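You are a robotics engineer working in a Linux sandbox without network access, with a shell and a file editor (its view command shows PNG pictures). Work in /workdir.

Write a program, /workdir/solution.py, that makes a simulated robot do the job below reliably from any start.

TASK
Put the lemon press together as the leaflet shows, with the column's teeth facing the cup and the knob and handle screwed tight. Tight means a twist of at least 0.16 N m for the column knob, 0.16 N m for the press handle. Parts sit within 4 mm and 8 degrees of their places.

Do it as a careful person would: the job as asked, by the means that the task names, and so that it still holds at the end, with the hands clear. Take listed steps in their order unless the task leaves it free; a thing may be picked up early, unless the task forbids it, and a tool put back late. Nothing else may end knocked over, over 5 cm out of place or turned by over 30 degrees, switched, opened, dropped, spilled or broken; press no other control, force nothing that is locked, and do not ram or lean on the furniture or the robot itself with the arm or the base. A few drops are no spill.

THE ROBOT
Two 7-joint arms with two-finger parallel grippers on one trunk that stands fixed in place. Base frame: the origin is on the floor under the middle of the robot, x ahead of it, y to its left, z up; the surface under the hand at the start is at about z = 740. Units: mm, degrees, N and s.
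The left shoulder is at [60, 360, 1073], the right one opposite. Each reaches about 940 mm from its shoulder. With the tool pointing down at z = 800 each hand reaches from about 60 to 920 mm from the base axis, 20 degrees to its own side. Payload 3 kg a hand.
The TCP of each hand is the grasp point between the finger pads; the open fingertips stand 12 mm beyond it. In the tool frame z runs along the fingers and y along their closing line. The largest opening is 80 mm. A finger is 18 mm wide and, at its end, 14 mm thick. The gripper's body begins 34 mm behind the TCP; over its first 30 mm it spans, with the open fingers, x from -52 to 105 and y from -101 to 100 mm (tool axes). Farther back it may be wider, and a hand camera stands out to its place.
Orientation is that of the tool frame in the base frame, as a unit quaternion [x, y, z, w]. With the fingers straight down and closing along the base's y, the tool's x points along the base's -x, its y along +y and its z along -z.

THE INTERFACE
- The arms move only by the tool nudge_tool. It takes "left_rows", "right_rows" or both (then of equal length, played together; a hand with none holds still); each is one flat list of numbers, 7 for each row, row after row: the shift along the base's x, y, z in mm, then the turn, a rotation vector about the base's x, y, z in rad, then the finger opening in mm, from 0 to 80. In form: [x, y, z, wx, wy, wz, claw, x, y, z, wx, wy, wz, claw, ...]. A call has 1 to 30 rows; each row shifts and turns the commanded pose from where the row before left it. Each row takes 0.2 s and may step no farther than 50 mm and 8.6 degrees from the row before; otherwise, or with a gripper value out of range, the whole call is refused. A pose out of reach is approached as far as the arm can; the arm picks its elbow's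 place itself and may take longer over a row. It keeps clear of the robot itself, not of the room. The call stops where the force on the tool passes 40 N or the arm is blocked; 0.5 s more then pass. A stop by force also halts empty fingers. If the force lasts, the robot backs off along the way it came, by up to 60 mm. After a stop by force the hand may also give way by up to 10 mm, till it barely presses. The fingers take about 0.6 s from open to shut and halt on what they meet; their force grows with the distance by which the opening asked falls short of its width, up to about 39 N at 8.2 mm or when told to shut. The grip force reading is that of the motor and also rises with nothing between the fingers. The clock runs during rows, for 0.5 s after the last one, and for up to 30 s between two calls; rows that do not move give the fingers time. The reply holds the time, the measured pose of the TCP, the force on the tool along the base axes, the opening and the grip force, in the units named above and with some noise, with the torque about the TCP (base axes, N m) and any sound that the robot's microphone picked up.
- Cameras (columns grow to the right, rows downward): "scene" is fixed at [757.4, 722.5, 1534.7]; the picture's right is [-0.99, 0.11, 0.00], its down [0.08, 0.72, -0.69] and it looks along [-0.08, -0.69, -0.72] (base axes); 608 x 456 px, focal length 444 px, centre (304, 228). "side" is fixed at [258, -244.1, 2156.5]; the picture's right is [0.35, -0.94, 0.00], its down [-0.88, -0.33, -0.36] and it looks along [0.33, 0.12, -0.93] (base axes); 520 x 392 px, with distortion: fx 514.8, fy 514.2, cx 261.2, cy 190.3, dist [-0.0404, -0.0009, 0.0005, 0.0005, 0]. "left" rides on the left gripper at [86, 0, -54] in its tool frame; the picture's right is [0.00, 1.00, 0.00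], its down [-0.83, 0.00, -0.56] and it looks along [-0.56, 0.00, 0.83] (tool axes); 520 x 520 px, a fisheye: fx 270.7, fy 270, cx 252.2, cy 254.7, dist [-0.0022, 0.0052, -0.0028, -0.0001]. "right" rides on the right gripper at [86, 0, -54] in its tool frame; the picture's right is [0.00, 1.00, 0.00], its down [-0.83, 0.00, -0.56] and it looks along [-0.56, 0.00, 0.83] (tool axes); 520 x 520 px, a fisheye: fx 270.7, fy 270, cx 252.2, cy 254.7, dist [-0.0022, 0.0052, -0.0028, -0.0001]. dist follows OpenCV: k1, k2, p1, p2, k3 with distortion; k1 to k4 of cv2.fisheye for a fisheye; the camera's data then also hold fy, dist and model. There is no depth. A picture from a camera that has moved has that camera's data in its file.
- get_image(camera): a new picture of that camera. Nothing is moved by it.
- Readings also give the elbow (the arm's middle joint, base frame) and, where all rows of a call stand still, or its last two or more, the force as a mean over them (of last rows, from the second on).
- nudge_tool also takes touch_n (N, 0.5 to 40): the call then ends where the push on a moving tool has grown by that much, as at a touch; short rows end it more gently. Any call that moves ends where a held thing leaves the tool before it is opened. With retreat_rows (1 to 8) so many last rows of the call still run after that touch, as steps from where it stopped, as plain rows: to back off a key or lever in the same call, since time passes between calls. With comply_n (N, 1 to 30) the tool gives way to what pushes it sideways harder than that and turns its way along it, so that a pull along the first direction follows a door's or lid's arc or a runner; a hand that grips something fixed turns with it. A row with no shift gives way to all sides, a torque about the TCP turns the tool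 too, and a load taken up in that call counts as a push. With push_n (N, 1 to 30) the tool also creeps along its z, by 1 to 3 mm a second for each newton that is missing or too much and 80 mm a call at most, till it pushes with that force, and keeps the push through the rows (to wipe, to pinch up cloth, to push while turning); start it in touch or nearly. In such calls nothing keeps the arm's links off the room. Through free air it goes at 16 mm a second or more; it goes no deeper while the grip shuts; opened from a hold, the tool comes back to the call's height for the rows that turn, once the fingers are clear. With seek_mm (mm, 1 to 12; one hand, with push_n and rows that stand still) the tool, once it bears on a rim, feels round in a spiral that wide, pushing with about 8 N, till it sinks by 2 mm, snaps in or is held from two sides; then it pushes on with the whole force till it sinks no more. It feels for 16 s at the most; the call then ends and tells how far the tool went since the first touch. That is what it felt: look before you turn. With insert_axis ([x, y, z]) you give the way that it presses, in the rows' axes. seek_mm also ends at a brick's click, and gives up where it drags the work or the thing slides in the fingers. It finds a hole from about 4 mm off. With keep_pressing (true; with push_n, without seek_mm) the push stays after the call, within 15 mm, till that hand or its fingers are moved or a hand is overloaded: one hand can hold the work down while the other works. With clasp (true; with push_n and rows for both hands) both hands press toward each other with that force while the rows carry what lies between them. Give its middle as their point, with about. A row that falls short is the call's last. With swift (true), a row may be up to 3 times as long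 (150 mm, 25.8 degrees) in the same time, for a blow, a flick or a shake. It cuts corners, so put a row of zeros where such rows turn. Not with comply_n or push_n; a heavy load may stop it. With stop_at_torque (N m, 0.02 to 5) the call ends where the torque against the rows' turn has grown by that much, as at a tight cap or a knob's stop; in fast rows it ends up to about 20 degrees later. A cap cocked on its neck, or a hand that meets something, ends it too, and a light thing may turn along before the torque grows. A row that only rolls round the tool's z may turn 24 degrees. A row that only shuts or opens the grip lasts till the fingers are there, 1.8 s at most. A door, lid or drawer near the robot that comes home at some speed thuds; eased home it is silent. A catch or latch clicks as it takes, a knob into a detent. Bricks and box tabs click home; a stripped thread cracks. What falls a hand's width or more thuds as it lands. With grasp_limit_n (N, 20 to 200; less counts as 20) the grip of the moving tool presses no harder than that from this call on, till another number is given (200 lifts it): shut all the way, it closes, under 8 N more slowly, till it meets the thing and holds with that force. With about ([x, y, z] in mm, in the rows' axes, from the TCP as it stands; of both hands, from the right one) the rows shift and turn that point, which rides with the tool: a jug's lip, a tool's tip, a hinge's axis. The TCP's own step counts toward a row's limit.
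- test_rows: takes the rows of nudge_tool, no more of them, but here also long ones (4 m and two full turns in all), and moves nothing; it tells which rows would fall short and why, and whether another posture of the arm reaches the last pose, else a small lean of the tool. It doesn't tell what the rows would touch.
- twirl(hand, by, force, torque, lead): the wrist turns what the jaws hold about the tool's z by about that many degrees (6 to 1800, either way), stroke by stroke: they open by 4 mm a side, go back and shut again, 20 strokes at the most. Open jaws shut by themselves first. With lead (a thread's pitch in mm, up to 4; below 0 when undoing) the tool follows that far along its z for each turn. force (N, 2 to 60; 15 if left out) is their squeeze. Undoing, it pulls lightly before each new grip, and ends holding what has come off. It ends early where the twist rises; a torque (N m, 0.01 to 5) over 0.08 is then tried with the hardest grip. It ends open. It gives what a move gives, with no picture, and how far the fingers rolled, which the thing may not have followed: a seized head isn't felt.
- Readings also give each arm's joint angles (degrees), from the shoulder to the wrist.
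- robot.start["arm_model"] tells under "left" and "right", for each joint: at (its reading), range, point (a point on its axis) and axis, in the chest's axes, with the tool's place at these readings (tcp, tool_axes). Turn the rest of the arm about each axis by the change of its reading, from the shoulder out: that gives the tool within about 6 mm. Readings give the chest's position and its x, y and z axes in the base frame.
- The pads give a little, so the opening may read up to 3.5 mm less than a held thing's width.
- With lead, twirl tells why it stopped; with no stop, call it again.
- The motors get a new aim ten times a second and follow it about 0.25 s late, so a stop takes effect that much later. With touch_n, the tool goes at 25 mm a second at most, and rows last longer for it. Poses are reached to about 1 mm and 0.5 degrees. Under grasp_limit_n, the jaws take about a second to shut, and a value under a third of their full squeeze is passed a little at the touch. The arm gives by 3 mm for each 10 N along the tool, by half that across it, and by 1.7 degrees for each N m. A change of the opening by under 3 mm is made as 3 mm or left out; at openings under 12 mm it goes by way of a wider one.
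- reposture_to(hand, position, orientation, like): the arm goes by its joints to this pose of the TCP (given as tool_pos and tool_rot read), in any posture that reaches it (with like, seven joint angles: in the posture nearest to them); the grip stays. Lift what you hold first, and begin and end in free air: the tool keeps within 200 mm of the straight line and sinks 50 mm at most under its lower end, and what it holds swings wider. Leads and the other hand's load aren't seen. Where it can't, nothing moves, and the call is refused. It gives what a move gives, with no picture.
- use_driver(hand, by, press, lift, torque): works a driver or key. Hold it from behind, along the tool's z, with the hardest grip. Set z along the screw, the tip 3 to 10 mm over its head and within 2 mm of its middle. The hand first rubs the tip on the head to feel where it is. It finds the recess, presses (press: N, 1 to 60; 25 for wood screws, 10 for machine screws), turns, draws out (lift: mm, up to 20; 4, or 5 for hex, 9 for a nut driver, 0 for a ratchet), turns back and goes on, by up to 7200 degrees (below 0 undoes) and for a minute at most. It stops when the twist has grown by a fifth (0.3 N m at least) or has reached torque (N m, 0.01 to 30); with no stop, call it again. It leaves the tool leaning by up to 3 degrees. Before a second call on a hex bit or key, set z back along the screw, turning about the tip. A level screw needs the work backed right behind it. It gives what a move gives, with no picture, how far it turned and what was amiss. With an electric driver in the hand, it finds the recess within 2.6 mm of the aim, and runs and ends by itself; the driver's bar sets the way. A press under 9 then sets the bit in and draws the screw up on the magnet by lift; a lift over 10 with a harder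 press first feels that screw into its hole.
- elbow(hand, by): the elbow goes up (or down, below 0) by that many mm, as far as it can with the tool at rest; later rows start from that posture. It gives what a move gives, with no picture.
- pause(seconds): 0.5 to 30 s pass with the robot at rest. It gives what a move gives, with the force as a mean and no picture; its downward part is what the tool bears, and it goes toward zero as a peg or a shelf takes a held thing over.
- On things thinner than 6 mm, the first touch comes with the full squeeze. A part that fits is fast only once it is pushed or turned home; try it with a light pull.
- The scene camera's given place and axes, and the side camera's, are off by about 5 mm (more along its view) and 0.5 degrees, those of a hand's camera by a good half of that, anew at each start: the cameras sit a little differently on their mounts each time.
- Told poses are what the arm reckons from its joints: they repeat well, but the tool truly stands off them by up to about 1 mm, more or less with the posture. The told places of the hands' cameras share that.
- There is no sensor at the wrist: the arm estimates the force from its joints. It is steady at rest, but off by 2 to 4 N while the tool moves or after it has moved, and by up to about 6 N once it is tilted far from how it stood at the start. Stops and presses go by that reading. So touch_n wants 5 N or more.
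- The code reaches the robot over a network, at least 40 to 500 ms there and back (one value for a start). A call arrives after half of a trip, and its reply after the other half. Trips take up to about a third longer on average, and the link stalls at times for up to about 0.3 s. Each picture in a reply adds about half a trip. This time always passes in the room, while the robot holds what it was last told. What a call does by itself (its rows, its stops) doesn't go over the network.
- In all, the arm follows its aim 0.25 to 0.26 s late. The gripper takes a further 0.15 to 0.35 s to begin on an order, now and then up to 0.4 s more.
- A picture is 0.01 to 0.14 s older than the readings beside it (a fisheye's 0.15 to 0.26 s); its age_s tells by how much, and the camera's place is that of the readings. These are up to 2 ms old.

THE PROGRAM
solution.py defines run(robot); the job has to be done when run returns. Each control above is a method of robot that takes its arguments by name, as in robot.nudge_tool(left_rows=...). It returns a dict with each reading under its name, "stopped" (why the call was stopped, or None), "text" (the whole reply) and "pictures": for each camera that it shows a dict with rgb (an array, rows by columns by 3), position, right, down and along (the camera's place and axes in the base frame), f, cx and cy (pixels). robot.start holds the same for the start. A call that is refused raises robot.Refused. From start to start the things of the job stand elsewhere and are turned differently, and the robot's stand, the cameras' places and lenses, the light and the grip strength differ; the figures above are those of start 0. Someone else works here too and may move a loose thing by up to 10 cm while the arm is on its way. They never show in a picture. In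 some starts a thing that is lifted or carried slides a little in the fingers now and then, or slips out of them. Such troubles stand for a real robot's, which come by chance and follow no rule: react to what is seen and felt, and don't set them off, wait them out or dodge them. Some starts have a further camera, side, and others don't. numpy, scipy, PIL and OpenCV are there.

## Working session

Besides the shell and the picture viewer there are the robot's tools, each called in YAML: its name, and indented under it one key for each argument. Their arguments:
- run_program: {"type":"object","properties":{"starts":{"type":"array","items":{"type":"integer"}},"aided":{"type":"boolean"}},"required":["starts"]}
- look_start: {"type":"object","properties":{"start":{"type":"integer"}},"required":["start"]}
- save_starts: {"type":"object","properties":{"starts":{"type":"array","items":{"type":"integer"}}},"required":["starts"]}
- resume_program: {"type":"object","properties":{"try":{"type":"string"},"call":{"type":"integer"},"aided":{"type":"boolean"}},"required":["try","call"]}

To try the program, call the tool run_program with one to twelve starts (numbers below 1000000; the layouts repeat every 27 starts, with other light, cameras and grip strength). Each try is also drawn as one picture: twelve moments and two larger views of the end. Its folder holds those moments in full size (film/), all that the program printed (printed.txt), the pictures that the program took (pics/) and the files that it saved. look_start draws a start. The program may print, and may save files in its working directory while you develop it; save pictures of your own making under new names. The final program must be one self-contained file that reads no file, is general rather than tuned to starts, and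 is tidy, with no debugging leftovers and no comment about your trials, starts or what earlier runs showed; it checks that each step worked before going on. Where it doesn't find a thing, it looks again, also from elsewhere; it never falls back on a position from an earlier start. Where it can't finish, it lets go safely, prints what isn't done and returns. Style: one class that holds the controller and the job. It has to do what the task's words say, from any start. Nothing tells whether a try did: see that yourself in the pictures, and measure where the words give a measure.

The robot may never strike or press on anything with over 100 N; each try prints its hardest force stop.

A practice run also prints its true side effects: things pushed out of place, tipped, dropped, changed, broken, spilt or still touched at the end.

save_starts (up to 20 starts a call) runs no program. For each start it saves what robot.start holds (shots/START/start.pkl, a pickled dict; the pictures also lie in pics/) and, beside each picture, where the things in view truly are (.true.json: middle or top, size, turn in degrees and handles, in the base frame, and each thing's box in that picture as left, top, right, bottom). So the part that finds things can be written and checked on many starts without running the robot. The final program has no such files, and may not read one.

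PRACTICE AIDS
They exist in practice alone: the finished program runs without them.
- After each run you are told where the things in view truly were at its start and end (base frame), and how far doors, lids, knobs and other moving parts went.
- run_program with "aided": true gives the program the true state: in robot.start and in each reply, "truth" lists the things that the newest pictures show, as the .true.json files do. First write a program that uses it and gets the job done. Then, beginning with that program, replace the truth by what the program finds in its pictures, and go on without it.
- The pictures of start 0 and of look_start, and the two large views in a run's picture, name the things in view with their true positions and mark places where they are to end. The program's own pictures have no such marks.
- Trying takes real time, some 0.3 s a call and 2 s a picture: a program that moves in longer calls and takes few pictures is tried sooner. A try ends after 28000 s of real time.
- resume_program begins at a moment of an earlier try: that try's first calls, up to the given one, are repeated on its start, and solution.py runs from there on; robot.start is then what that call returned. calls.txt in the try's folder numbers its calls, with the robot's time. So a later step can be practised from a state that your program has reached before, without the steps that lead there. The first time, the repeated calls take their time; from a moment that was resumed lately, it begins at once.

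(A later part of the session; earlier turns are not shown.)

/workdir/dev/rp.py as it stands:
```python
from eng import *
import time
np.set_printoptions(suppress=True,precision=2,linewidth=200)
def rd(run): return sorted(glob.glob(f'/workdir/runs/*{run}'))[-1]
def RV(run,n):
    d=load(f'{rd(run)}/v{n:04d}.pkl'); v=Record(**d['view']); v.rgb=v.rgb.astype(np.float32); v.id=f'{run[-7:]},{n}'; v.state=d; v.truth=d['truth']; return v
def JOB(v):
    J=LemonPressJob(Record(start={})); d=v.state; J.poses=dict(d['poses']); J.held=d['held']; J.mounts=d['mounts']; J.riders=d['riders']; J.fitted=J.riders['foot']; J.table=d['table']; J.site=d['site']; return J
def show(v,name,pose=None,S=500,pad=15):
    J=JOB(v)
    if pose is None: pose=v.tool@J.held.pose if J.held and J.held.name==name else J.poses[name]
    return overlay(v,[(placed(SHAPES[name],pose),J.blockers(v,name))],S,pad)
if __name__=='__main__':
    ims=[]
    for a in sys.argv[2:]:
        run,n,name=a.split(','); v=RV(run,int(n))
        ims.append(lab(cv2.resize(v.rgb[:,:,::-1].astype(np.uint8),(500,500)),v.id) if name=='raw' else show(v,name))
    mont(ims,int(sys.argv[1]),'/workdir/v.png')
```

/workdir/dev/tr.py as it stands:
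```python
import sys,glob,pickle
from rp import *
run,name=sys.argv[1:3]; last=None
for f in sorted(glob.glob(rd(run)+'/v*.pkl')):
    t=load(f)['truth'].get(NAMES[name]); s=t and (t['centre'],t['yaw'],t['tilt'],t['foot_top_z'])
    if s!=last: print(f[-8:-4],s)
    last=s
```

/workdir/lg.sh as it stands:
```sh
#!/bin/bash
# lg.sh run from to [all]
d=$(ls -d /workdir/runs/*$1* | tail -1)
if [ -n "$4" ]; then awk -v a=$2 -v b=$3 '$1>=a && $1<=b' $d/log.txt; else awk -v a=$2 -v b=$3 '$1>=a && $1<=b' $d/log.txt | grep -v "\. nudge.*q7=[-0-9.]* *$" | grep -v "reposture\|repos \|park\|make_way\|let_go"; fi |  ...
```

run_program:
  starts: [27,31,36,34]
  aided: true

```text
start 27: the program ran to its end; ended at 1396 s after 705 calls; force stops 0; side effects: none; picture: runs/038_start27/film.png
truly, at the start (base frame, mm): press foot middle [658.0, -35.0, 776.0], turned 79.0 degrees; juice cup middle [717.0, 247.0, 766.0], turned 120.0 degrees; toothed column middle [921.0, 132.0, 847.0], turned -25.0 degrees; ring arm middle [665.0, 130.0, 753.0], turned 74.0 degrees; juice funnel middle [686.0, -394.0, 764.0], turned -154.0 degrees; strainer cone middle [815.0, -142.0, 758.0], turned 98.0 degrees; return spring middle [756.0, 394.0, 758.0], turned 61.0 degrees; press head middle [686.0, -234.0, 763.0], turned 161.0 degrees; column knob middle [788.0, 52.0, 750.0], turned 87.0 degrees; press handle middle [889.0, 64.0, 833.0], turned -115.0 degrees; drying block middle [906.0, 100.0, 764.0], turned -115.0 degrees; press leaflet middle [976.0, -304.0, 873.0], turned -88.0 degrees
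truly, at the end (base frame, mm): press foot middle [664.0, -89.0, 776.0], turned -62.0 degrees; juice cup middle [643.0, -102.0, 778.0], turned 87.0 degrees; toothed column middle [704.0, -69.0, 853.0], turned -63.0 degrees; ring arm middle [660.0, -91.0, 848.0], turned -63.0 degrees; juice funnel middle [648.0, -110.0, 836.0], turned -62.0 degrees; strainer cone middle [641.0, -101.0, 867.0], turned 111.0 degrees; return spring middle [704.0, -69.0, 880.0], turned 28.0 degrees; press head middle [670.0, -97.0, 920.0], turned -63.0 degrees; column knob middle [703.0, -69.0, 952.0], turned 70.0 degrees; press handle middle [721.0, -108.0, 991.0], turned -168.0 degrees
The press is put together.
calls 705 wall 887s aside:foot | aside:handle

start 31: the program ran to its end; ended at 1315 s after 685 calls; force stops 0; side effects: none; picture: runs/038_start31/film.png
truly, at the start (base frame, mm): press foot middle [690.0, 76.0, 776.0], turned -27.0 degrees; juice cup middle [701.0, 474.0, 766.0], turned 77.0 degrees; toothed column middle [772.0, 346.0, 847.0], turned -12.0 degrees; ring arm middle [626.0, 312.0, 753.0], turned 92.0 degrees; juice funnel middle [678.0, -299.0, 764.0], turned 152.0 degrees; strainer cone middle [883.0, 117.0, 758.0], turned -36.0 degrees; return spring middle [866.0, 346.0, 758.0], turned 80.0 degrees; press head middle [745.0, -109.0, 763.0], turned 109.0 degrees; column knob middle [610.0, -147.0, 750.0], turned -120.0 degrees; press handle middle [756.0, 273.0, 833.0], turned -102.0 degrees; drying block middle [765.0, 312.0, 764.0], turned -102.0 degrees; press leaflet middle [948.0, -263.0, 873.0], turned -89.0 degrees
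truly, at the end (base frame, mm): press foot middle [658.0, 30.0, 776.0], turned -100.0 degrees; juice cup middle [633.0, 35.0, 778.0], turned 37.0 degrees; toothed column middle [701.0, 22.0, 853.0], turned -100.0 degrees; ring arm middle [653.0, 31.0, 848.0], turned -100.0 degrees; juice funnel middle [632.0, 24.0, 836.0], turned -99.0 degrees; strainer cone middle [632.0, 36.0, 867.0], turned -60.0 degrees; return spring middle [701.0, 22.0, 880.0], turned 116.0 degrees; press head middle [657.0, 21.0, 920.0], turned -100.0 degrees; column knob middle [700.0, 22.0, 952.0], turned -100.0 degrees; press handle middle [690.0, -19.0, 991.0], turned -130.0 degrees
The press is put together.
calls 685 wall 862s aside:foot

start 36: the program ran to its end; ended at 194 s after 96 calls; force stops 0; side effects: none; picture: runs/038_start36/film.png
truly, at the start (base frame, mm): press foot middle [866.0, 55.0, 776.0], turned 108.0 degrees; juice cup middle [635.0, -15.0, 766.0], turned -6.0 degrees; toothed column middle [805.0, 267.0, 847.0], turned -6.0 degrees; ring arm middle [645.0, 204.0, 753.0], turned 74.0 degrees; juice funnel middle [802.0, -331.0, 764.0], turned -146.0 degrees; strainer cone middle [759.0, -133.0, 758.0], turned 69.0 degrees; return spring middle [661.0, 338.0, 758.0], turned 136.0 degrees; press head middle [629.0, -351.0, 763.0], turned -22.0 degrees; column knob middle [653.0, -112.0, 750.0], turned 107.0 degrees; press handle middle [797.0, 193.0, 833.0], turned -96.0 degrees; drying block middle [801.0, 232.0, 764.0], turned -96.0 degrees
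truly, at the end (base frame, mm): press foot middle [866.0, 55.0, 776.0], turned 108.0 degrees; juice cup middle [668.0, 209.0, 774.0], turned 18.0 degrees; toothed column middle [805.0, 267.0, 847.0], turned -6.0 degrees; ring arm middle [645.0, 204.0, 753.0], turned 74.0 degrees; juice funnel middle [802.0, -331.0, 764.0], turned -146.0 degrees; strainer cone middle [759.0, -133.0, 758.0], turned 69.0 degrees; return spring middle [661.0, 338.0, 758.0], turned 136.0 degrees; press head middle [629.0, -351.0, 763.0], turned -22.0 degrees; column knob middle [653.0, -112.0, 750.0], turned 107.0 degrees; press handle middle [797.0, 193.0, 833.0], turned -96.0 degrees
Looking again: the cup slipped out of the fingers.
Stopped: the cameras did not find the cup. Not fitted: cup, column, arm, funnel, strainer, spring, head, knob, handle.
calls 96 wall 149s aside:cup | !!@34 | !!@96

start 34: the program ran to its end; ended at 1337 s after 748 calls; force stops 0; side effects: none; picture: runs/038_start34/film.png
truly, at the start (base frame, mm): press foot middle [725.0, 9.0, 776.0], turned -2.0 degrees; juice cup middle [933.0, 304.0, 766.0], turned 79.0 degrees; toothed column middle [827.0, 264.0, 847.0], turned -14.0 degrees; ring arm middle [659.0, 268.0, 753.0], turned -148.0 degrees; juice funnel middle [768.0, -383.0, 764.0], turned -84.0 degrees; strainer cone middle [798.0, -156.0, 758.0], turned -1.0 degrees; return spring middle [910.0, 98.0, 758.0], turned 107.0 degrees; press head middle [633.0, -165.0, 763.0], turned -171.0 degrees; column knob middle [826.0, -255.0, 750.0], turned -33.0 degrees; press handle middle [809.0, 191.0, 833.0], turned -104.0 degrees
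truly, at the end (base frame, mm): press foot middle [657.0, 29.0, 776.0], turned -100.0 degrees; juice cup middle [632.0, 33.0, 778.0], turned 114.0 degrees; toothed column middle [701.0, 21.0, 853.0], turned -101.0 degrees; ring arm middle [652.0, 30.0, 848.0], turned -101.0 degrees; juice funnel middle [631.0, 24.0, 837.0], turned -100.0 degrees; strainer cone middle [631.0, 35.0, 868.0], turned 19.0 degrees; return spring middle [701.0, 22.0, 880.0], turned 174.0 degrees; press head middle [656.0, 21.0, 920.0], turned -102.0 degrees; column knob middle [700.0, 21.0, 952.0], turned 76.0 degrees; press handle middle [690.0, -20.0, 991.0], turned -132.0 degrees
The press is put together.
calls 748 wall 887s aside:handle | aside:spring | aside:foot | aside:column
```

```bash
cd /workdir; ./lg.sh 038_start36 14 97 | cut -c1-210 | head -120; python3 dev/tr.py 038_start36 cup | tail -8
```

```text
 20 28.0 fit m0.86 s1.00 d[-4.1 0.8 7.9] r[-0.1 -0.1 0.1]
 22 35.0 locate leaflet [v18 v16 v20 v14] [2 0.30 0.01 2] 4 = 0.70 (984.6,-286.0,740.0 y-90.1 t0.0) ERR(1.4,-6.0,0.0 y-0) truetilt 0 z740.0
 22 35.0 search leaflet arr [v4 v6 v8 v10 v14 v16 v18 v20] = None (984.6,-286.0,740.0 y-90.1 t0.0) ERR(1.4,-6.0,0.0 y-0) truetilt 0 z740.0
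 22 35.0 locate foot [v10 v20 v8 v18] [2 0.30 0.01 2] 4 = 0.67 (823.3,40.6,740.5 y106.4 t0.0) ERR(0.5,-1.7,0.5 y-2) truetilt 0 z740.0
 22 35.0 search foot arr [v4 v6 v8 v10 v14 v16 v18 v20] = None (823.3,40.6,740.5 y106.4 t0.0) ERR(0.5,-1.7,0.5 y-2) truetilt 0 z740.0
 22 35.0 locate block [v8 v10 v4 v6] [2 0.30 0.01 2] 4 = 0.89 (801.5,231.3,740.4 y-95.8 t0.0) ERR(0.5,-0.7,0.4 y0) truetilt 0 z740.0
 22 35.0 search block arr [v4 v6 v8 v10 v14 v16 v18 v20] = None (801.5,231.3,740.4 y-95.8 t0.0) ERR(0.5,-0.7,0.4 y0) truetilt 0 z740.0
 22 35.0 locate arm [v4 v10 v8 v6] [2 0.30 0.01 2] 4 = 0.86 (598.2,216.5,740.3 y73.7 t0.0) ERR(0.3,-1.2,0.3 y-0) truetilt 0 z740.0
 22 35.0 search arm arr [v4 v6 v8 v10 v14 v16 v18 v20] = None (598.2,216.5,740.3 y73.7 t0.0) ERR(0.3,-1.2,0.3 y-0) truetilt 0 z740.0
 22 35.0 locate head [v16 v14 v18 v20] [2 0.30 0.01 2] 4 = 0.80 (636.2,-308.3,740.3 y-21.9 t0.0) ERR(-0.3,-0.4,0.3 y0) truetilt 0 z740.0
 22 35.0 search head arr [v4 v6 v8 v10 v14 v16 v18 v20] = None (636.2,-308.3,740.3 y-21.9 t0.0) ERR(-0.3,-0.4,0.3 y0) truetilt 0 z740.0
 22 35.0 locate strainer [v18 v20 v14 v10] [2 0.30 0.01 2] 4 = 0.82 (758.8,-133.6,740.5 y-0.0 t0.0) ERR(-0.2,-0.5,0.5 y-69) truetilt 0 z740.0
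 22 35.0 search strainer arr [v4 v6 v8 v10 v14 v16 v18 v20] = None (758.8,-133.6,740.5 y-0.0 t0.0) ERR(-0.2,-0.5,0.5 y-69) truetilt 0 z740.0
 22 35.0 locate funnel [v18 v16 v14 v20] [2 0.30 0.01 2] 4 = 0.74 (811.0,-324.9,739.9 y-146.0 t0.0) ERR(-0.4,-0.3,-0.1 y0) truetilt 0 z740.0
 22 35.0 search funnel arr [v4 v6 v8 v10 v14 v16 v18 v20] = None (811.0,-324.9,739.9 y-146.0 t0.0) ERR(-0.4,-0.3,-0.1 y0) truetilt 0 z740.0
 22 35.0 locate cup [v20 v10 v14 v18] [2 0.30 0.01 2] 4 = 0.77 (634.7,-15.6,740.2 y-0.0 t0.0) ERR(-0.3,-0.7,0.2 y6) truetilt 0 z740.0
 22 35.0 search cup arr [v4 v6 v8 v10 v14 v16 v18 v20] = None (634.7,-15.6,740.2 y-0.0 t0.0) ERR(-0.3,-0.7,0.2 y6) truetilt 0 z740.0
 22 35.0 locate spring [v4 v6 v8 v10] [2 0.30 0.01 2] 4 = 0.72 (661.8,337.1,740.2 y-0.0 t0.0) ERR(0.7,-0.9,1.7 y-136) truetilt 0 z740.0
 22 35.0 search spring arr [v4 v6 v8 v10 v14 v16 v18 v20] = None (661.8,337.1,740.2 y-0.0 t0.0) ERR(0.7,-0.9,1.7 y-136) truetilt 0 z740.0
 22 35.0 locate knob [v20 v14 v18 v10] [2 0.30 0.01 2] 4 = 0.94 (652.8,-113.0,740.2 y0.0 t0.0) ERR(-0.1,-1.0,0.2 y-107) truetilt 0 z740.0
 22 35.0 search knob arr [v4 v6 v8 v10 v14 v16 v18 v20] = None (652.8,-113.0,740.2 y0.0 t0.0) ERR(-0.1,-1.0,0.2 y-107) truetilt 0 z740.0
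 22 35.0 > take_stock [v10 v20 v8 v18]
 22 35.0 < take_stock = None 
 22 35.0 < survey = None cpu17
 22 35.0 choose_site = (700.0,66.0,740.0 y-100.0 t0.0) cpu14
 22 35.0 hindrances cup = [] 
 23 35.0 feasible [<cup left cost 2.4 goal(705.0,450.0,740.0 y30.0 t0.0) hold(0.0,0.0,40.0 y-75.0 t0.0)> = <cup left cost 2.4 goal(705.0,450.0,740.0 y30.0 t0.0) hold(0.0,0.0,40.0 y-75.0 t0.0)> 
 23 35.0 next_plan = <cup left cost 2.4 goal(705.0,450.0,740.0 y30.0 t0.0) hold(0.0,0.0,40.0 y-75.0 t0.0)> cpu18
 23 35.0 > carry_out <cup left cost 2.4 goal(705.0,450.0,740.0 y30.0 t0.0) hold(0.0,0.0,40.0 y-75.0 t0.0)>
 23 35.0 > grasp <cup left cost 2.4 goal(705.0,450.0,740.0 y30.0 t0.0) hold(0.0,0.0,40.0 y-75.0 t0.0)>
 25 69.7 > watch v25
 25 69.7 fit m0.80 s0.23 d[-1.7 -4.4 0.1] r[ 0. -0. 1.1]
 25 69.7 fit m0.00 s0.00 d[ 0. 0. -0.] r[ 0. -0. -0.]
 25 69.7 fit m0.66 s0.43 d[ 1.5 -0.7 0. ] r[0. 0. 0.]
 25 69.7 fit m0.62 s0.79 d[-0. 0.3 -0.2] r[ 0. 0. -0.]
 25 69.7 fit m0.94 s0.85 d[ 0.3 -1. 0. ] r[ 0. -0. -0.]
 25 69.7 < watch = None 
 26 69.7 fit m0.65 s0.79 d[-0.3 0.3 -0.3] r[ 0.4 0.1 -0. ]
 26 69.7 locate cup [v26] [4 0.30 0.30 3] 20 = 0.65 (634.4,-15.3,739.9 y-0.0 t0.4) ERR(-0.5,-0.6,-0.3 y6) truetilt 0 z740.0
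 28 74.1 . nudge l (634.5,-15.5,780.1 y-74.9 t0.7) g75.9/0 F[-1.2, 2.7, 2.3] T[-0.44, -0.05, -0.05] q7=-26.1 {'touch_n': 8} 
 29 76.0 < grasp = None 
 29 76.0 > lift <cup left cost 2.4 goal(705.0,450.0,740.0 y30.0 t0.0) hold(0.0,0.0,40.0 y-75.0 t0.0)>
 31 77.7 fit m0.76 s0.69 d[ 0.7 -0. -1.6] r[ 0.1 -0.3 0.1]
 31 77.7 fit m0.76 s0.69 d[ 1. -0. -1.7] r[ 0.1 -0.2 0.2]
 31 77.7 locate_held [v31] = None inhand [ 0.2 -0.3 38.7] world(634.9,-14.9,763.4 y-0.1 t0.2) ERR(-0.0,-0.0,1.3 y6) truetilt 0 z762.0
 31 77.7 < lift = None 
 31 77.7 > lower <cup left cost 2.4 goal(705.0,450.0,740.0 y30.0 t0.0) hold(0.0,0.0,40.0 y-75.0 t0.0)>
 33 83.2 . nudge l (675.7,257.5,859.6 y-57.7 t0.7) g0.0/27 F[-1.3, 0.5, 0.3] T[-0.08, -0.11, -0.09] q7=-37.0 STOP row 15 (left hand): the held thing left the tool; the commanded pose is now the measur
 34 85.0 . pause l (675.8,257.6,859.4 y-57.7 t0.7) g0.0/27 F[-1.6, -0.8, 0.9] T[0.01, -0.15, -0.07] q7=-37.0 {'seconds': 1} 
 34 85.0 !! the cup slipped out of the fingers
 36 89.2 > survey 
 56 121.9 fit m0.70 s0.50 d[ 0. -0.5 0.1] r[-0. -0. 0.]
 56 121.9 locate leaflet [v52 v50 v54 v48] [2 0.30 0.01 2] 6 = 0.70 (984.1,-286.1,740.1 y-90.1 t0.0) ERR(0.9,-6.1,0.1 y-0) truetilt 0 z740.0
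 56 121.9 fit m0.68 s0.69 d[ 0.1 -0.3 0.2] r[ 0. -0. 0.6]
 56 121.9 locate foot [v44 v54 v42 v52] [2 0.30 0.01 2] 6 = 0.68 (823.6,40.8,740.7 y107.0 t0.0) ERR(0.6,-1.0,0.7 y-1) truetilt 0 z740.0
 56 121.9 fit m0.87 s0.91 d[-0.2 0.1 0.3] r[ 0. -0. 0.1]
 56 121.9 locate block [v42 v44 v38 v40] [2 0.30 0.01 2] 6 = 0.87 (801.7,231.5,740.6 y-95.7 t0.0) ERR(0.7,-0.5,0.6 y0) truetilt 0 z740.0
 56 121.9 fit m0.69 s0.84 d[ 0.2 -0.2 0.2] r[-0. 0. -0.]
 56 121.9 locate arm [v38 v44 v42 v40] [2 0.30 0.01 2] 6 = 0.69 (598.4,216.6,740.5 y73.7 t0.0) ERR(0.6,-1.1,0.5 y-0) truetilt 0 z740.0
 56 121.9 fit m0.80 s0.74 d[-0.1 0.1 0.1] r[-0. -0. 0.1]
 56 121.9 locate head [v50 v48 v52 v54] [2 0.30 0.01 2] 6 = 0.80 (636.2,-308.2,740.4 y-21.8 t0.0) ERR(-0.3,-0.3,0.4 y0) truetilt 0 z740.0
 56 121.9 fit m0.82 s0.89 d[-0.3 0.2 0.2] r[ 0. 0. -0.]
 56 121.9 locate strainer [v52 v54 v48 v44] [2 0.30 0.01 2] 6 = 0.82 (758.5,-133.4,740.7 y-0.0 t0.0) ERR(-0.5,-0.4,0.7 y-69) truetilt 0 z740.0
 56 121.9 fit m0.75 s0.69 d[ 0. -0.2 0.1] r[0. 0. 0.1]
 56 121.9 locate funnel [v52 v50 v48 v54] [2 0.30 0.01 2] 6 = 0.75 (810.8,-324.7,740.0 y-145.9 t0.0) ERR(-0.5,-0.1,-0.0 y0) truetilt 0 z740.0
 56 121.9 fit m0.70 s0.89 d[0.1 0.1 0.1] r[-0. 0. -0.]
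 56 121.9 locate spring [v38 v42 v40 v44] [2 0.30 0.01 2] 6 = 0.70 (661.8,337.2,740.3 y-0.0 t0.0) ERR(0.8,-0.8,1.8 y-136) truetilt 0 z740.0
 56 121.9 fit m0.91 s1.00 d[-0.1 0.1 0.1] r[ 0. -0. 0.]
 56 121.9 locate knob [v54 v48 v52 v44] [2 0.30 0.01 2] 6 = 0.91 (652.8,-112.9,740.3 y0.0 t0.0) ERR(-0.2,-0.9,0.3 y-107) truetilt 0 z740.0
 56 121.9 find_on_press cup [v44 v54 v42 v52] = m0.35 s0.57(890.0,61.1,752.4 y107.0 t0.7) 
 56 121.9 search cup arr [v38 v40 v42 v44 v48 v50 v52 v54] = None 
 76 158.4 fit m0.69 s0.47 d[0.5 0.2 0.1] r[-0. 0. 0.1]
 76 158.4 locate leaflet [v72 v70 v74 v68] [2 0.30 0.01 2] 6 = 0.69 (984.3,-286.6,740.2 y-90.1 t0.0) ERR(1.1,-6.6,0.2 y-0) truetilt 0 z740.0
 76 158.4 fit m0.68 s0.66 d[-0.4 -0.1 0.2] r[ 0. 0. -0.]
 76 158.4 locate foot [v74 v64 v72 v62] [2 0.30 0.01 2] 6 = 0.68 (823.8,40.5,740.9 y107.0 t0.0) ERR(0.8,-1.4,0.9 y-1) truetilt 0 z740.0
 76 158.4 fit m0.85 s0.92 d[ 0.2 -0. 0. ] r[ 0. -0. -0.]
 76 158.4 locate block [v62 v64 v58 v74] [2 0.30 0.01 2] 6 = 0.85 (801.6,231.4,740.7 y-95.8 t0.0) ERR(0.6,-0.6,0.7 y0) truetilt 0 z740.0
 76 158.4 fit m0.68 s0.85 d[-0.1 -0. 0. ] r[ 0. 0. -0.1]
 76 158.4 locate arm [v64 v58 v62 v74] [2 0.30 0.01 2] 6 = 0.68 (598.4,216.5,740.5 y73.6 t0.0) ERR(0.5,-1.3,0.5 y-0) truetilt 0 z740.0
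 76 158.4 fit m0.81 s0.72 d[ 0.1 -0.2 0. ] r[-0. -0. -0.1]
 76 158.4 locate head [v70 v72 v68 v74] [2 0.30 0.01 2] 6 = 0.81 (636.2,-308.5,740.4 y-21.9 t0.0) ERR(-0.3,-0.5,0.4 y0) truetilt 0 z740.0
 76 158.4 fit m0.89 s0.88 d[ 0.1 -0.4 0.1] r[-0. 0. 0.]
 76 158.4 locate strainer [v72 v74 v70 v68] [2 0.30 0.01 2] 6 = 0.89 (758.6,-133.8,740.9 y-0.0 t0.0) ERR(-0.4,-0.7,0.9 y-69) truetilt 0 z740.0
 76 158.4 fit m0.76 s0.68 d[ 0. -0.1 0.1] r[0. 0. 0.]
 76 158.4 locate funnel [v72 v70 v68 v74] [2 0.30 0.01 2] 6 = 0.76 (810.8,-324.6,740.0 y-145.8 t0.0) ERR(-0.6,-0.0,0.0 y0) truetilt 0 z740.0
 76 158.4 fit m0.67 s0.89 d[-0.3 -0.4 0.1] r[-0. 0. -0.]
 76 158.4 locate spring [v62 v58 v60 v64] [2 0.30 0.01 2] 6 = 0.67 (661.5,336.7,740.4 y-0.0 t0.0) ERR(0.5,-1.3,1.9 y-136) truetilt 0 z740.0
 76 158.4 fit m0.96 s1.00 d[-0.1 -0.2 0. ] r[-0. -0. -0.]
 76 158.4 locate knob [v74 v72 v68 v70] [2 0.30 0.01 2] 6 = 0.96 (652.7,-113.1,740.3 y0.0 t0.0) ERR(-0.3,-1.1,0.3 y-107) truetilt 0 z740.0
 76 158.4 find_on_press cup [v74 v64 v72 v62] = m0.32 s0.52(890.4,60.8,750.4 y107.0 t0.6) 
 76 158.4 search cup arr [v58 v60 v62 v64 v68 v70 v72 v74] = None 
 96 193.9 fit m0.77 s0.48 d[-2.3 0.2 0.1] r[-0. 0. 0.]
 96 193.9 locate leaflet [v92 v90 v94 v88] [2 0.30 0.01 2] 6 = 0.77 (984.5,-284.3,740.3 y-90.0 t0.0) ERR(1.3,-4.3,0.3 y-0) truetilt 0 z740.0
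 96 193.9 fit m0.71 s0.65 d[0.2 0. 0.1] r[ 0. -0. -0.1]
 96 193.9 locate foot [v84 v82 v94 v78] [2 0.30 0.01 2] 6 = 0.71 (823.7,40.6,741.0 y107.0 t0.0) ERR(0.7,-1.2,1.0 y-1) truetilt 0 z740.0
 96 193.9 fit m0.88 s0.91 d[-0.1 0.1 -0.1] r[ 0. 0. -0.]
 96 193.9 locate block [v82 v84 v78 v80] [2 0.30 0.01 2] 6 = 0.88 (801.7,231.5,740.6 y-95.8 t0.0) ERR(0.7,-0.5,0.6 y0) truetilt 0 z740.0
 96 193.9 fit m0.67 s0.82 d[0.1 0.1 0. ] r[ 0. -0. -0.]
 96 193.9 locate arm [v78 v84 v82 v80] [2 0.30 0.01 2] 6 = 0.67 (598.3,216.7,740.5 y73.6 t0.0) ERR(0.4,-1.2,0.5 y-0) truetilt 0 z740.0
 96 193.9 fit m0.79 s0.75 d[ 0.1 0.4 -0.1] r[-0. -0. -0.]
 96 193.9 locate head [v88 v90 v92 v94] [2 0.30 0.01 2] 6 = 0.79 (636.5,-308.1,740.3 y-22.0 t0.0) ERR(-0.0,-0.2,0.3 y0) truetilt 0 z740.0
 96 193.9 fit m0.84 s0.89 d[0.2 0.5 0. ] r[ 0. 0. -0.]
 96 193.9 locate strainer [v94 v92 v84 v88] [2 0.30 0.01 2] 6 = 0.84 (758.8,-133.3,740.9 y-0.0 t0.0) ERR(-0.1,-0.2,0.9 y-69) truetilt 0 z740.0
 96 193.9 fit m0.74 s0.70 d[-0.2 0.6 -0.2] r[0. 0. 0.]
 96 193.9 locate funnel [v92 v90 v88 v94] [2 0.30 0.01 2] 6 = 0.74 (811.3,-324.9,739.8 y-145.8 t0.0) ERR(-0.1,-0.4,-0.2 y0) truetilt 0 z740.0
 96 193.9 fit m0.71 s0.88 d[0.5 0.7 0. ] r[-0. 0. 0.]
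 96 193.9 locate spring [v80 v78 v82 v84] [2 0.30 0.01 2] 6 = 0.71 (662.0,337.4,740.4 y-0.0 t0.0) ERR(1.0,-0.6,1.9 y-136) truetilt 0 z740.0
 96 193.9 fit m0.94 s1.00 d[0.3 0.4 0. ] r[-0. 0. 0.]
 96 193.9 locate knob [v94 v84 v88 v92] [2 0.30 0.01 2] 6 = 0.94 (653.0,-112.7,740.4 y0.0 t0.0) ERR(0.0,-0.7,0.4 y-107) truetilt 0 z740.0
 96 193.9 find_on_press cup [v84 v82 v94 v78] = m0.33 s0.50(890.3,61.2,752.9 y107.0 t1.3) 
 96 193.9 search cup arr [v78 v80 v82 v84 v88 v90 v92 v94] = None 
 96 193.9 !! the cameras did not find the cup
0004 ([635.0, -15.0, 766.0], -6.0, 0, [740.0, 792.0])
0031 ([635.0, -15.0, 788.0], -6.0, 0, [762.0, 814.0])
0038 ([668.0, 209.0, 774.0], 18.0, 22, [736.0, 813.0])
```

View /workdir/runs/038_start36/film.png

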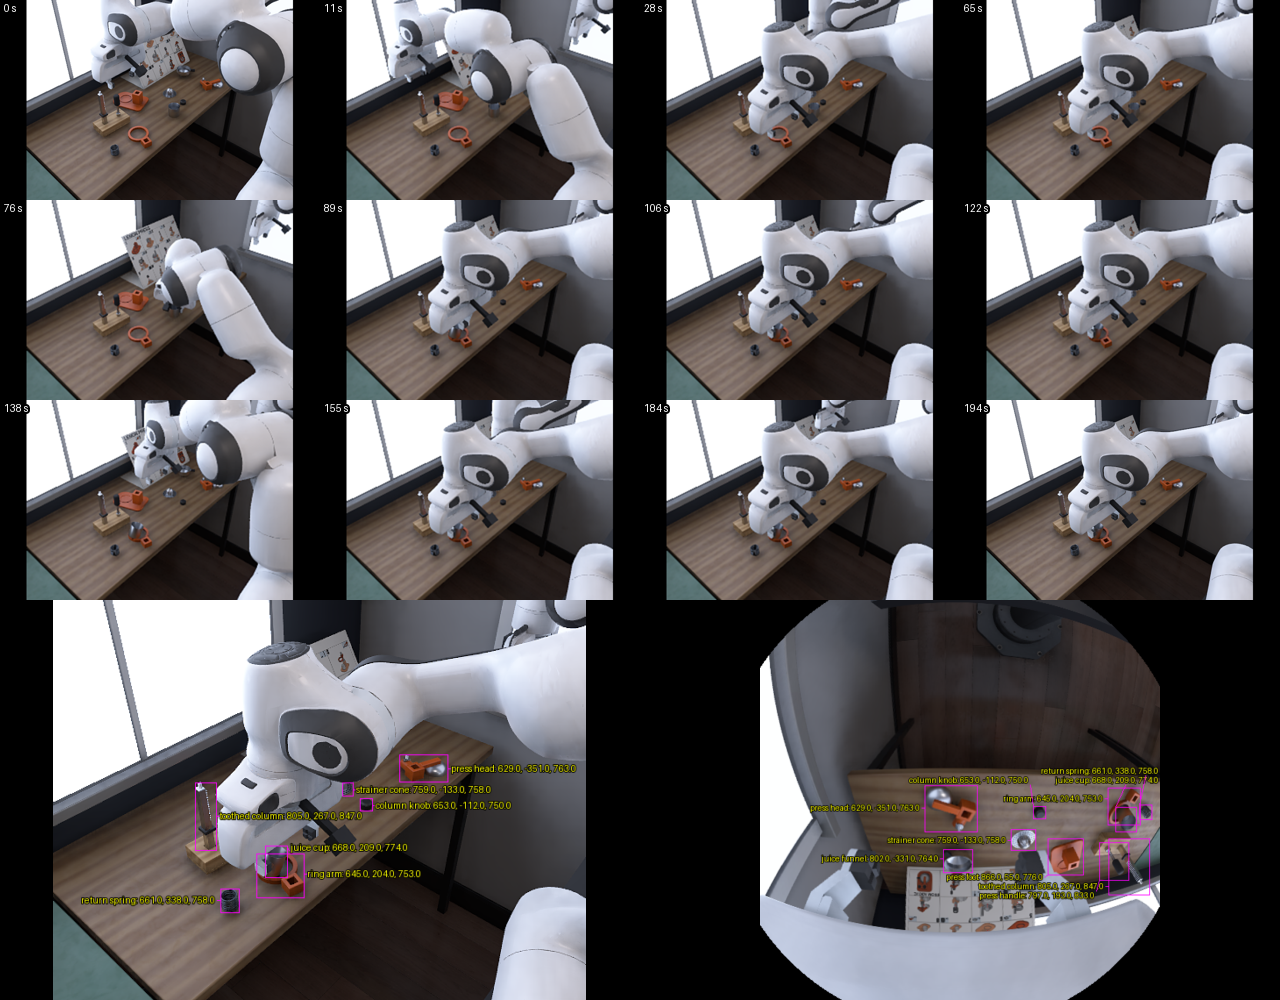

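```bash
cd /workdir; for f in runs/*/log.txt; do if grep -q "left the tool" $f; then echo "== $f"; grep -n -E "> lift|left the tool" $f | grep -B1 "left the tool" | cut -c1-150; fi; done; grep -l "left the tool" runs/*/calls.txt 2>/dev/null | head -30; ls runs | wc -l
```

```text
== runs/019_start30/log.txt
112:  71  130.4       . nudge l (659.0,459.5,819.3 y30.1 t0.4) g44.2 F[0.2, 1.1, -0.5] T[-0.27, 0.0, -0.15] q7=15.9  STOP stopped in row 2 (left hand)
311: 191  314.8       . nudge l (639.5,248.2,976.2 y-70.7 t0.3) g0.0 F[-0.4, 0.5, 1.2] T[-0.14, 0.03, -0.06] q7=-58.5  STOP stopped in row 5 (left han
561: 368  580.3         . nudge l (826.7,180.9,795.8 y-60.1 t0.2) g24.6 F[0.5, -0.7, -0.6] T[-0.19, -0.05, -0.06] q7=-44.4  STOP stopped in row 5 (lef
== runs/021_start38/log.txt
161:  98  192.9       . nudge l (724.8,500.8,926.5 y0.0 t0.2) g19.5/0 F[-1.2, -0.2, 0.9] T[0.11, -0.1, 0.14] E[372, 1296] Q[3, 32, -17, 95, 12, 53] q7
== runs/021_start41/log.txt
562: 345  700.4       . nudge l (744.4,-12.7,988.3 y-105.4 t2.1) g0.0/20 F[-2.3, -0.9, 2.1] T[0.0, -0.25, -0.02] E[241, 1201] Q[17, 52, 20, 52, -14, 7
== runs/031_start38/log.txt
170:  89  183.9   > lift <cup left cost 0.0 goal(701.2,41.1,753.4 y-39.7 t0.2) hold(0.0,-0.0,40.0 y-30.0 t0.0)>
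180:  95  195.7     . nudge l (654.5,25.6,928.4 y-68.7 t0.7) g0.0/34 F[0.8, 0.9, 0.8] T[0.07, 0.08, 0.17] E[241, 1297] Q[29, 32, 0, 94, 0, 54] q7=-39.
== runs/036_start27/log.txt
550: 330  636.7   > lift <knob left cost 5.2 goal(702.3,-65.4,948.9 y-14.9 t0.3) hold(0.0,0.0,16.0 y30.0 t0.0)>
732: 491  982.4     . nudge l (707.8,-63.0,975.4 y-77.5 t8.8) g0.0/33 F[0.5, 2.0, 1.0] T[-0.29, -0.08, 0.18] E[223, 1187] Q[21, 55, 20, 48, -9, 80] q7
== runs/036_start31/log.txt
2253:1512 3241.7   > lift <handle left cost 0.1 goal(690.8,-16.6,941.2 y-130.0 t2.1) hold(0.0,0.0,100.0 y-0.0 t0.0)>
2279:1530 3272.7     . nudge l (686.6,-11.2,1036.6 y-63.3 t2.0) g0.0/20 F[-1.9, 5.5, 0.3] T[-0.22, 0.18, 0.07] E[244, 1289] Q[26, 33, 6, 75, -3, 68] q
2343:1570 3348.8   > lift <handle right cost 0.1 goal(691.7,-17.6,940.8 y-98.4 t2.0) hold(-0.0,0.0,100.0 y-150.0 t0.0)>
2364:1580 3365.7     . nudge r (688.5,-49.0,1043.3 y104.2 t3.6) g0.0/21 F[-0.9, -0.2, 2.7] T[0.36, -0.07, 0.1] E[-277, 1318] Q[19, 26, 7, 86, -3, 63] 
== runs/038_start36/log.txt
67:  29   76.0   > lift <cup left cost 2.4 goal(705.0,450.0,740.0 y30.0 t0.0) hold(0.0,0.0,40.0 y-75.0 t0.0)>
75:  33   83.2     . nudge l (675.7,257.5,859.6 y-57.7 t0.7) g0.0/27 F[-1.3, 0.5, 0.3] T[-0.08, -0.11, -0.09] E[372, 1302] Q[-10, 31, 21, 109, -17, 42
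86
```

```bash
cd /workdir; cat dev/rp.py; cat dev/t16.py; cat lg.sh at.sh dev/tr.py
```

```text
from eng import *
import time
np.set_printoptions(suppress=True,precision=2,linewidth=200)
def rd(run): return sorted(glob.glob(f'/workdir/runs/*{run}'))[-1]
def RV(run,n):
    d=load(f'{rd(run)}/v{n:04d}.pkl'); v=Record(**d['view']); v.rgb=v.rgb.astype(np.float32); v.id=f'{run[-7:]},{n}'; v.state=d; v.truth=d['truth']; return v
def JOB(v):
    J=LemonPressJob(Record(start={})); d=v.state; J.poses=dict(d['poses']); J.held=d['held']; J.mounts=d['mounts']; J.riders=d['riders']; J.fitted=J.riders['foot']; J.table=d['table']; J.site=d['site']; return J
def show(v,name,pose=None,S=500,pad=15):
    J=JOB(v)
    if pose is None: pose=v.tool@J.held.pose if J.held and J.held.name==name else J.poses[name]
    return overlay(v,[(placed(SHAPES[name],pose),J.blockers(v,name))],S,pad)
if __name__=='__main__':
    ims=[]
    for a in sys.argv[2:]:
        run,n,name=a.split(','); v=RV(run,int(n))
        ims.append(lab(cv2.resize(v.rgb[:,:,::-1].astype(np.uint8),(500,500)),v.id) if name=='raw' else show(v,name))
    mont(ims,int(sys.argv[1]),'/workdir/v.png')
from rp import *
import sys
def views(run,ids): return [RV(run,n) for n in ids]
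def JOB2(v):
    J=JOB(v); d=v.state; J.tries=d['tries']; J.tightened=d['tightened']; J.gaps=d['gaps']; J.reaches=lambda *a:True; return J
def desc(pl): return pl and f"{pl.name} {pl.hand} cost {pl.cost:.1f} pick lean{lean_of(pl.pick):.0f} put lean{lean_of(pl.goal@pl.hold):.0f} goal {pl.goal[:3,3].round()} t{tilt_of(pl.goal):.0f} base {pl.base}"
if __name__=='__main__':
    run,name=sys.argv[1:3]; V=views(run,list(map(int,sys.argv[3:]))); J=JOB2(V[-1]); J.poses.pop(name,None)
    vol=tone_volume(V[:8]); om=J.measure; log=[]; J.measure=lambda *a:(log.append(om(*a)),log[-1])[1]
    t0=time.time(); J.search(name,vol,V); print(f'{time.time()-t0:.0f}s',V[-1].truth[NAMES[name]])
    for r in sorted(log,key=lambda r:-r.match)[:6]: print(f'{r.match:.2f}',apply(r.pose,CLOUDS[name]).mean(0).round(),r.pose[:3,2].round(2))
    if name in J.poses:
        mont([overlay(v,[(placed(SHAPES[name],J.poses[name]),J.blockers(v,name))],350) for v in nearest(V,J.poses[name])],4,'/workdir/v.png')
        t0=time.time(); print(desc(J.next_plan()),f'{time.time()-t0:.0f}s')
#!/bin/bash
# lg.sh run from to [all]
d=$(ls -d /workdir/runs/*$1* | tail -1)
if [ -n "$4" ]; then awk -v a=$2 -v b=$3 '$1>=a && $1<=b' $d/log.txt; else awk -v a=$2 -v b=$3 '$1>=a && $1<=b' $d/log.txt | grep -v "\. nudge.*q7=[-0-9.]* *$" | grep -v "reposture\|repos \|park\|make_way\|let_go"; fi | sed 's/  */ /g; s/stopped in row/row/; s/the force on the tool changed by as much as was asked.*/TOUCH/; s/\(feasible \[<[^>]*>\).*\(= .*\)/\1 \2/' | sed "s/ E\[[^]]*\] Q\[[^]]*\]//" | cut -c1-${W:-200}
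#!/bin/bash
# at.sh run pattern before after [all] [nth]
d=$(ls -d /workdir/runs/*$1* | tail -1)
n=$(grep "$2" $d/log.txt | sed -n "${6:-1}p" | awk '{print $1}')
/workdir/lg.sh $1 $((n-$3)) $((n+$4)) $5 | grep -v "feasible\|> p\|> lower\|hindr\|2 0.30 0.01"
import sys,glob,pickle
from rp import *
run,name=sys.argv[1:3]; last=None
for f in sorted(glob.glob(rd(run)+'/v*.pkl')):
    t=load(f)['truth'].get(NAMES[name]); s=t and (t['centre'],t['yaw'],t['tilt'],t['foot_top_z'])
    if s!=last: print(f[-8:-4],s)
    last=s
```

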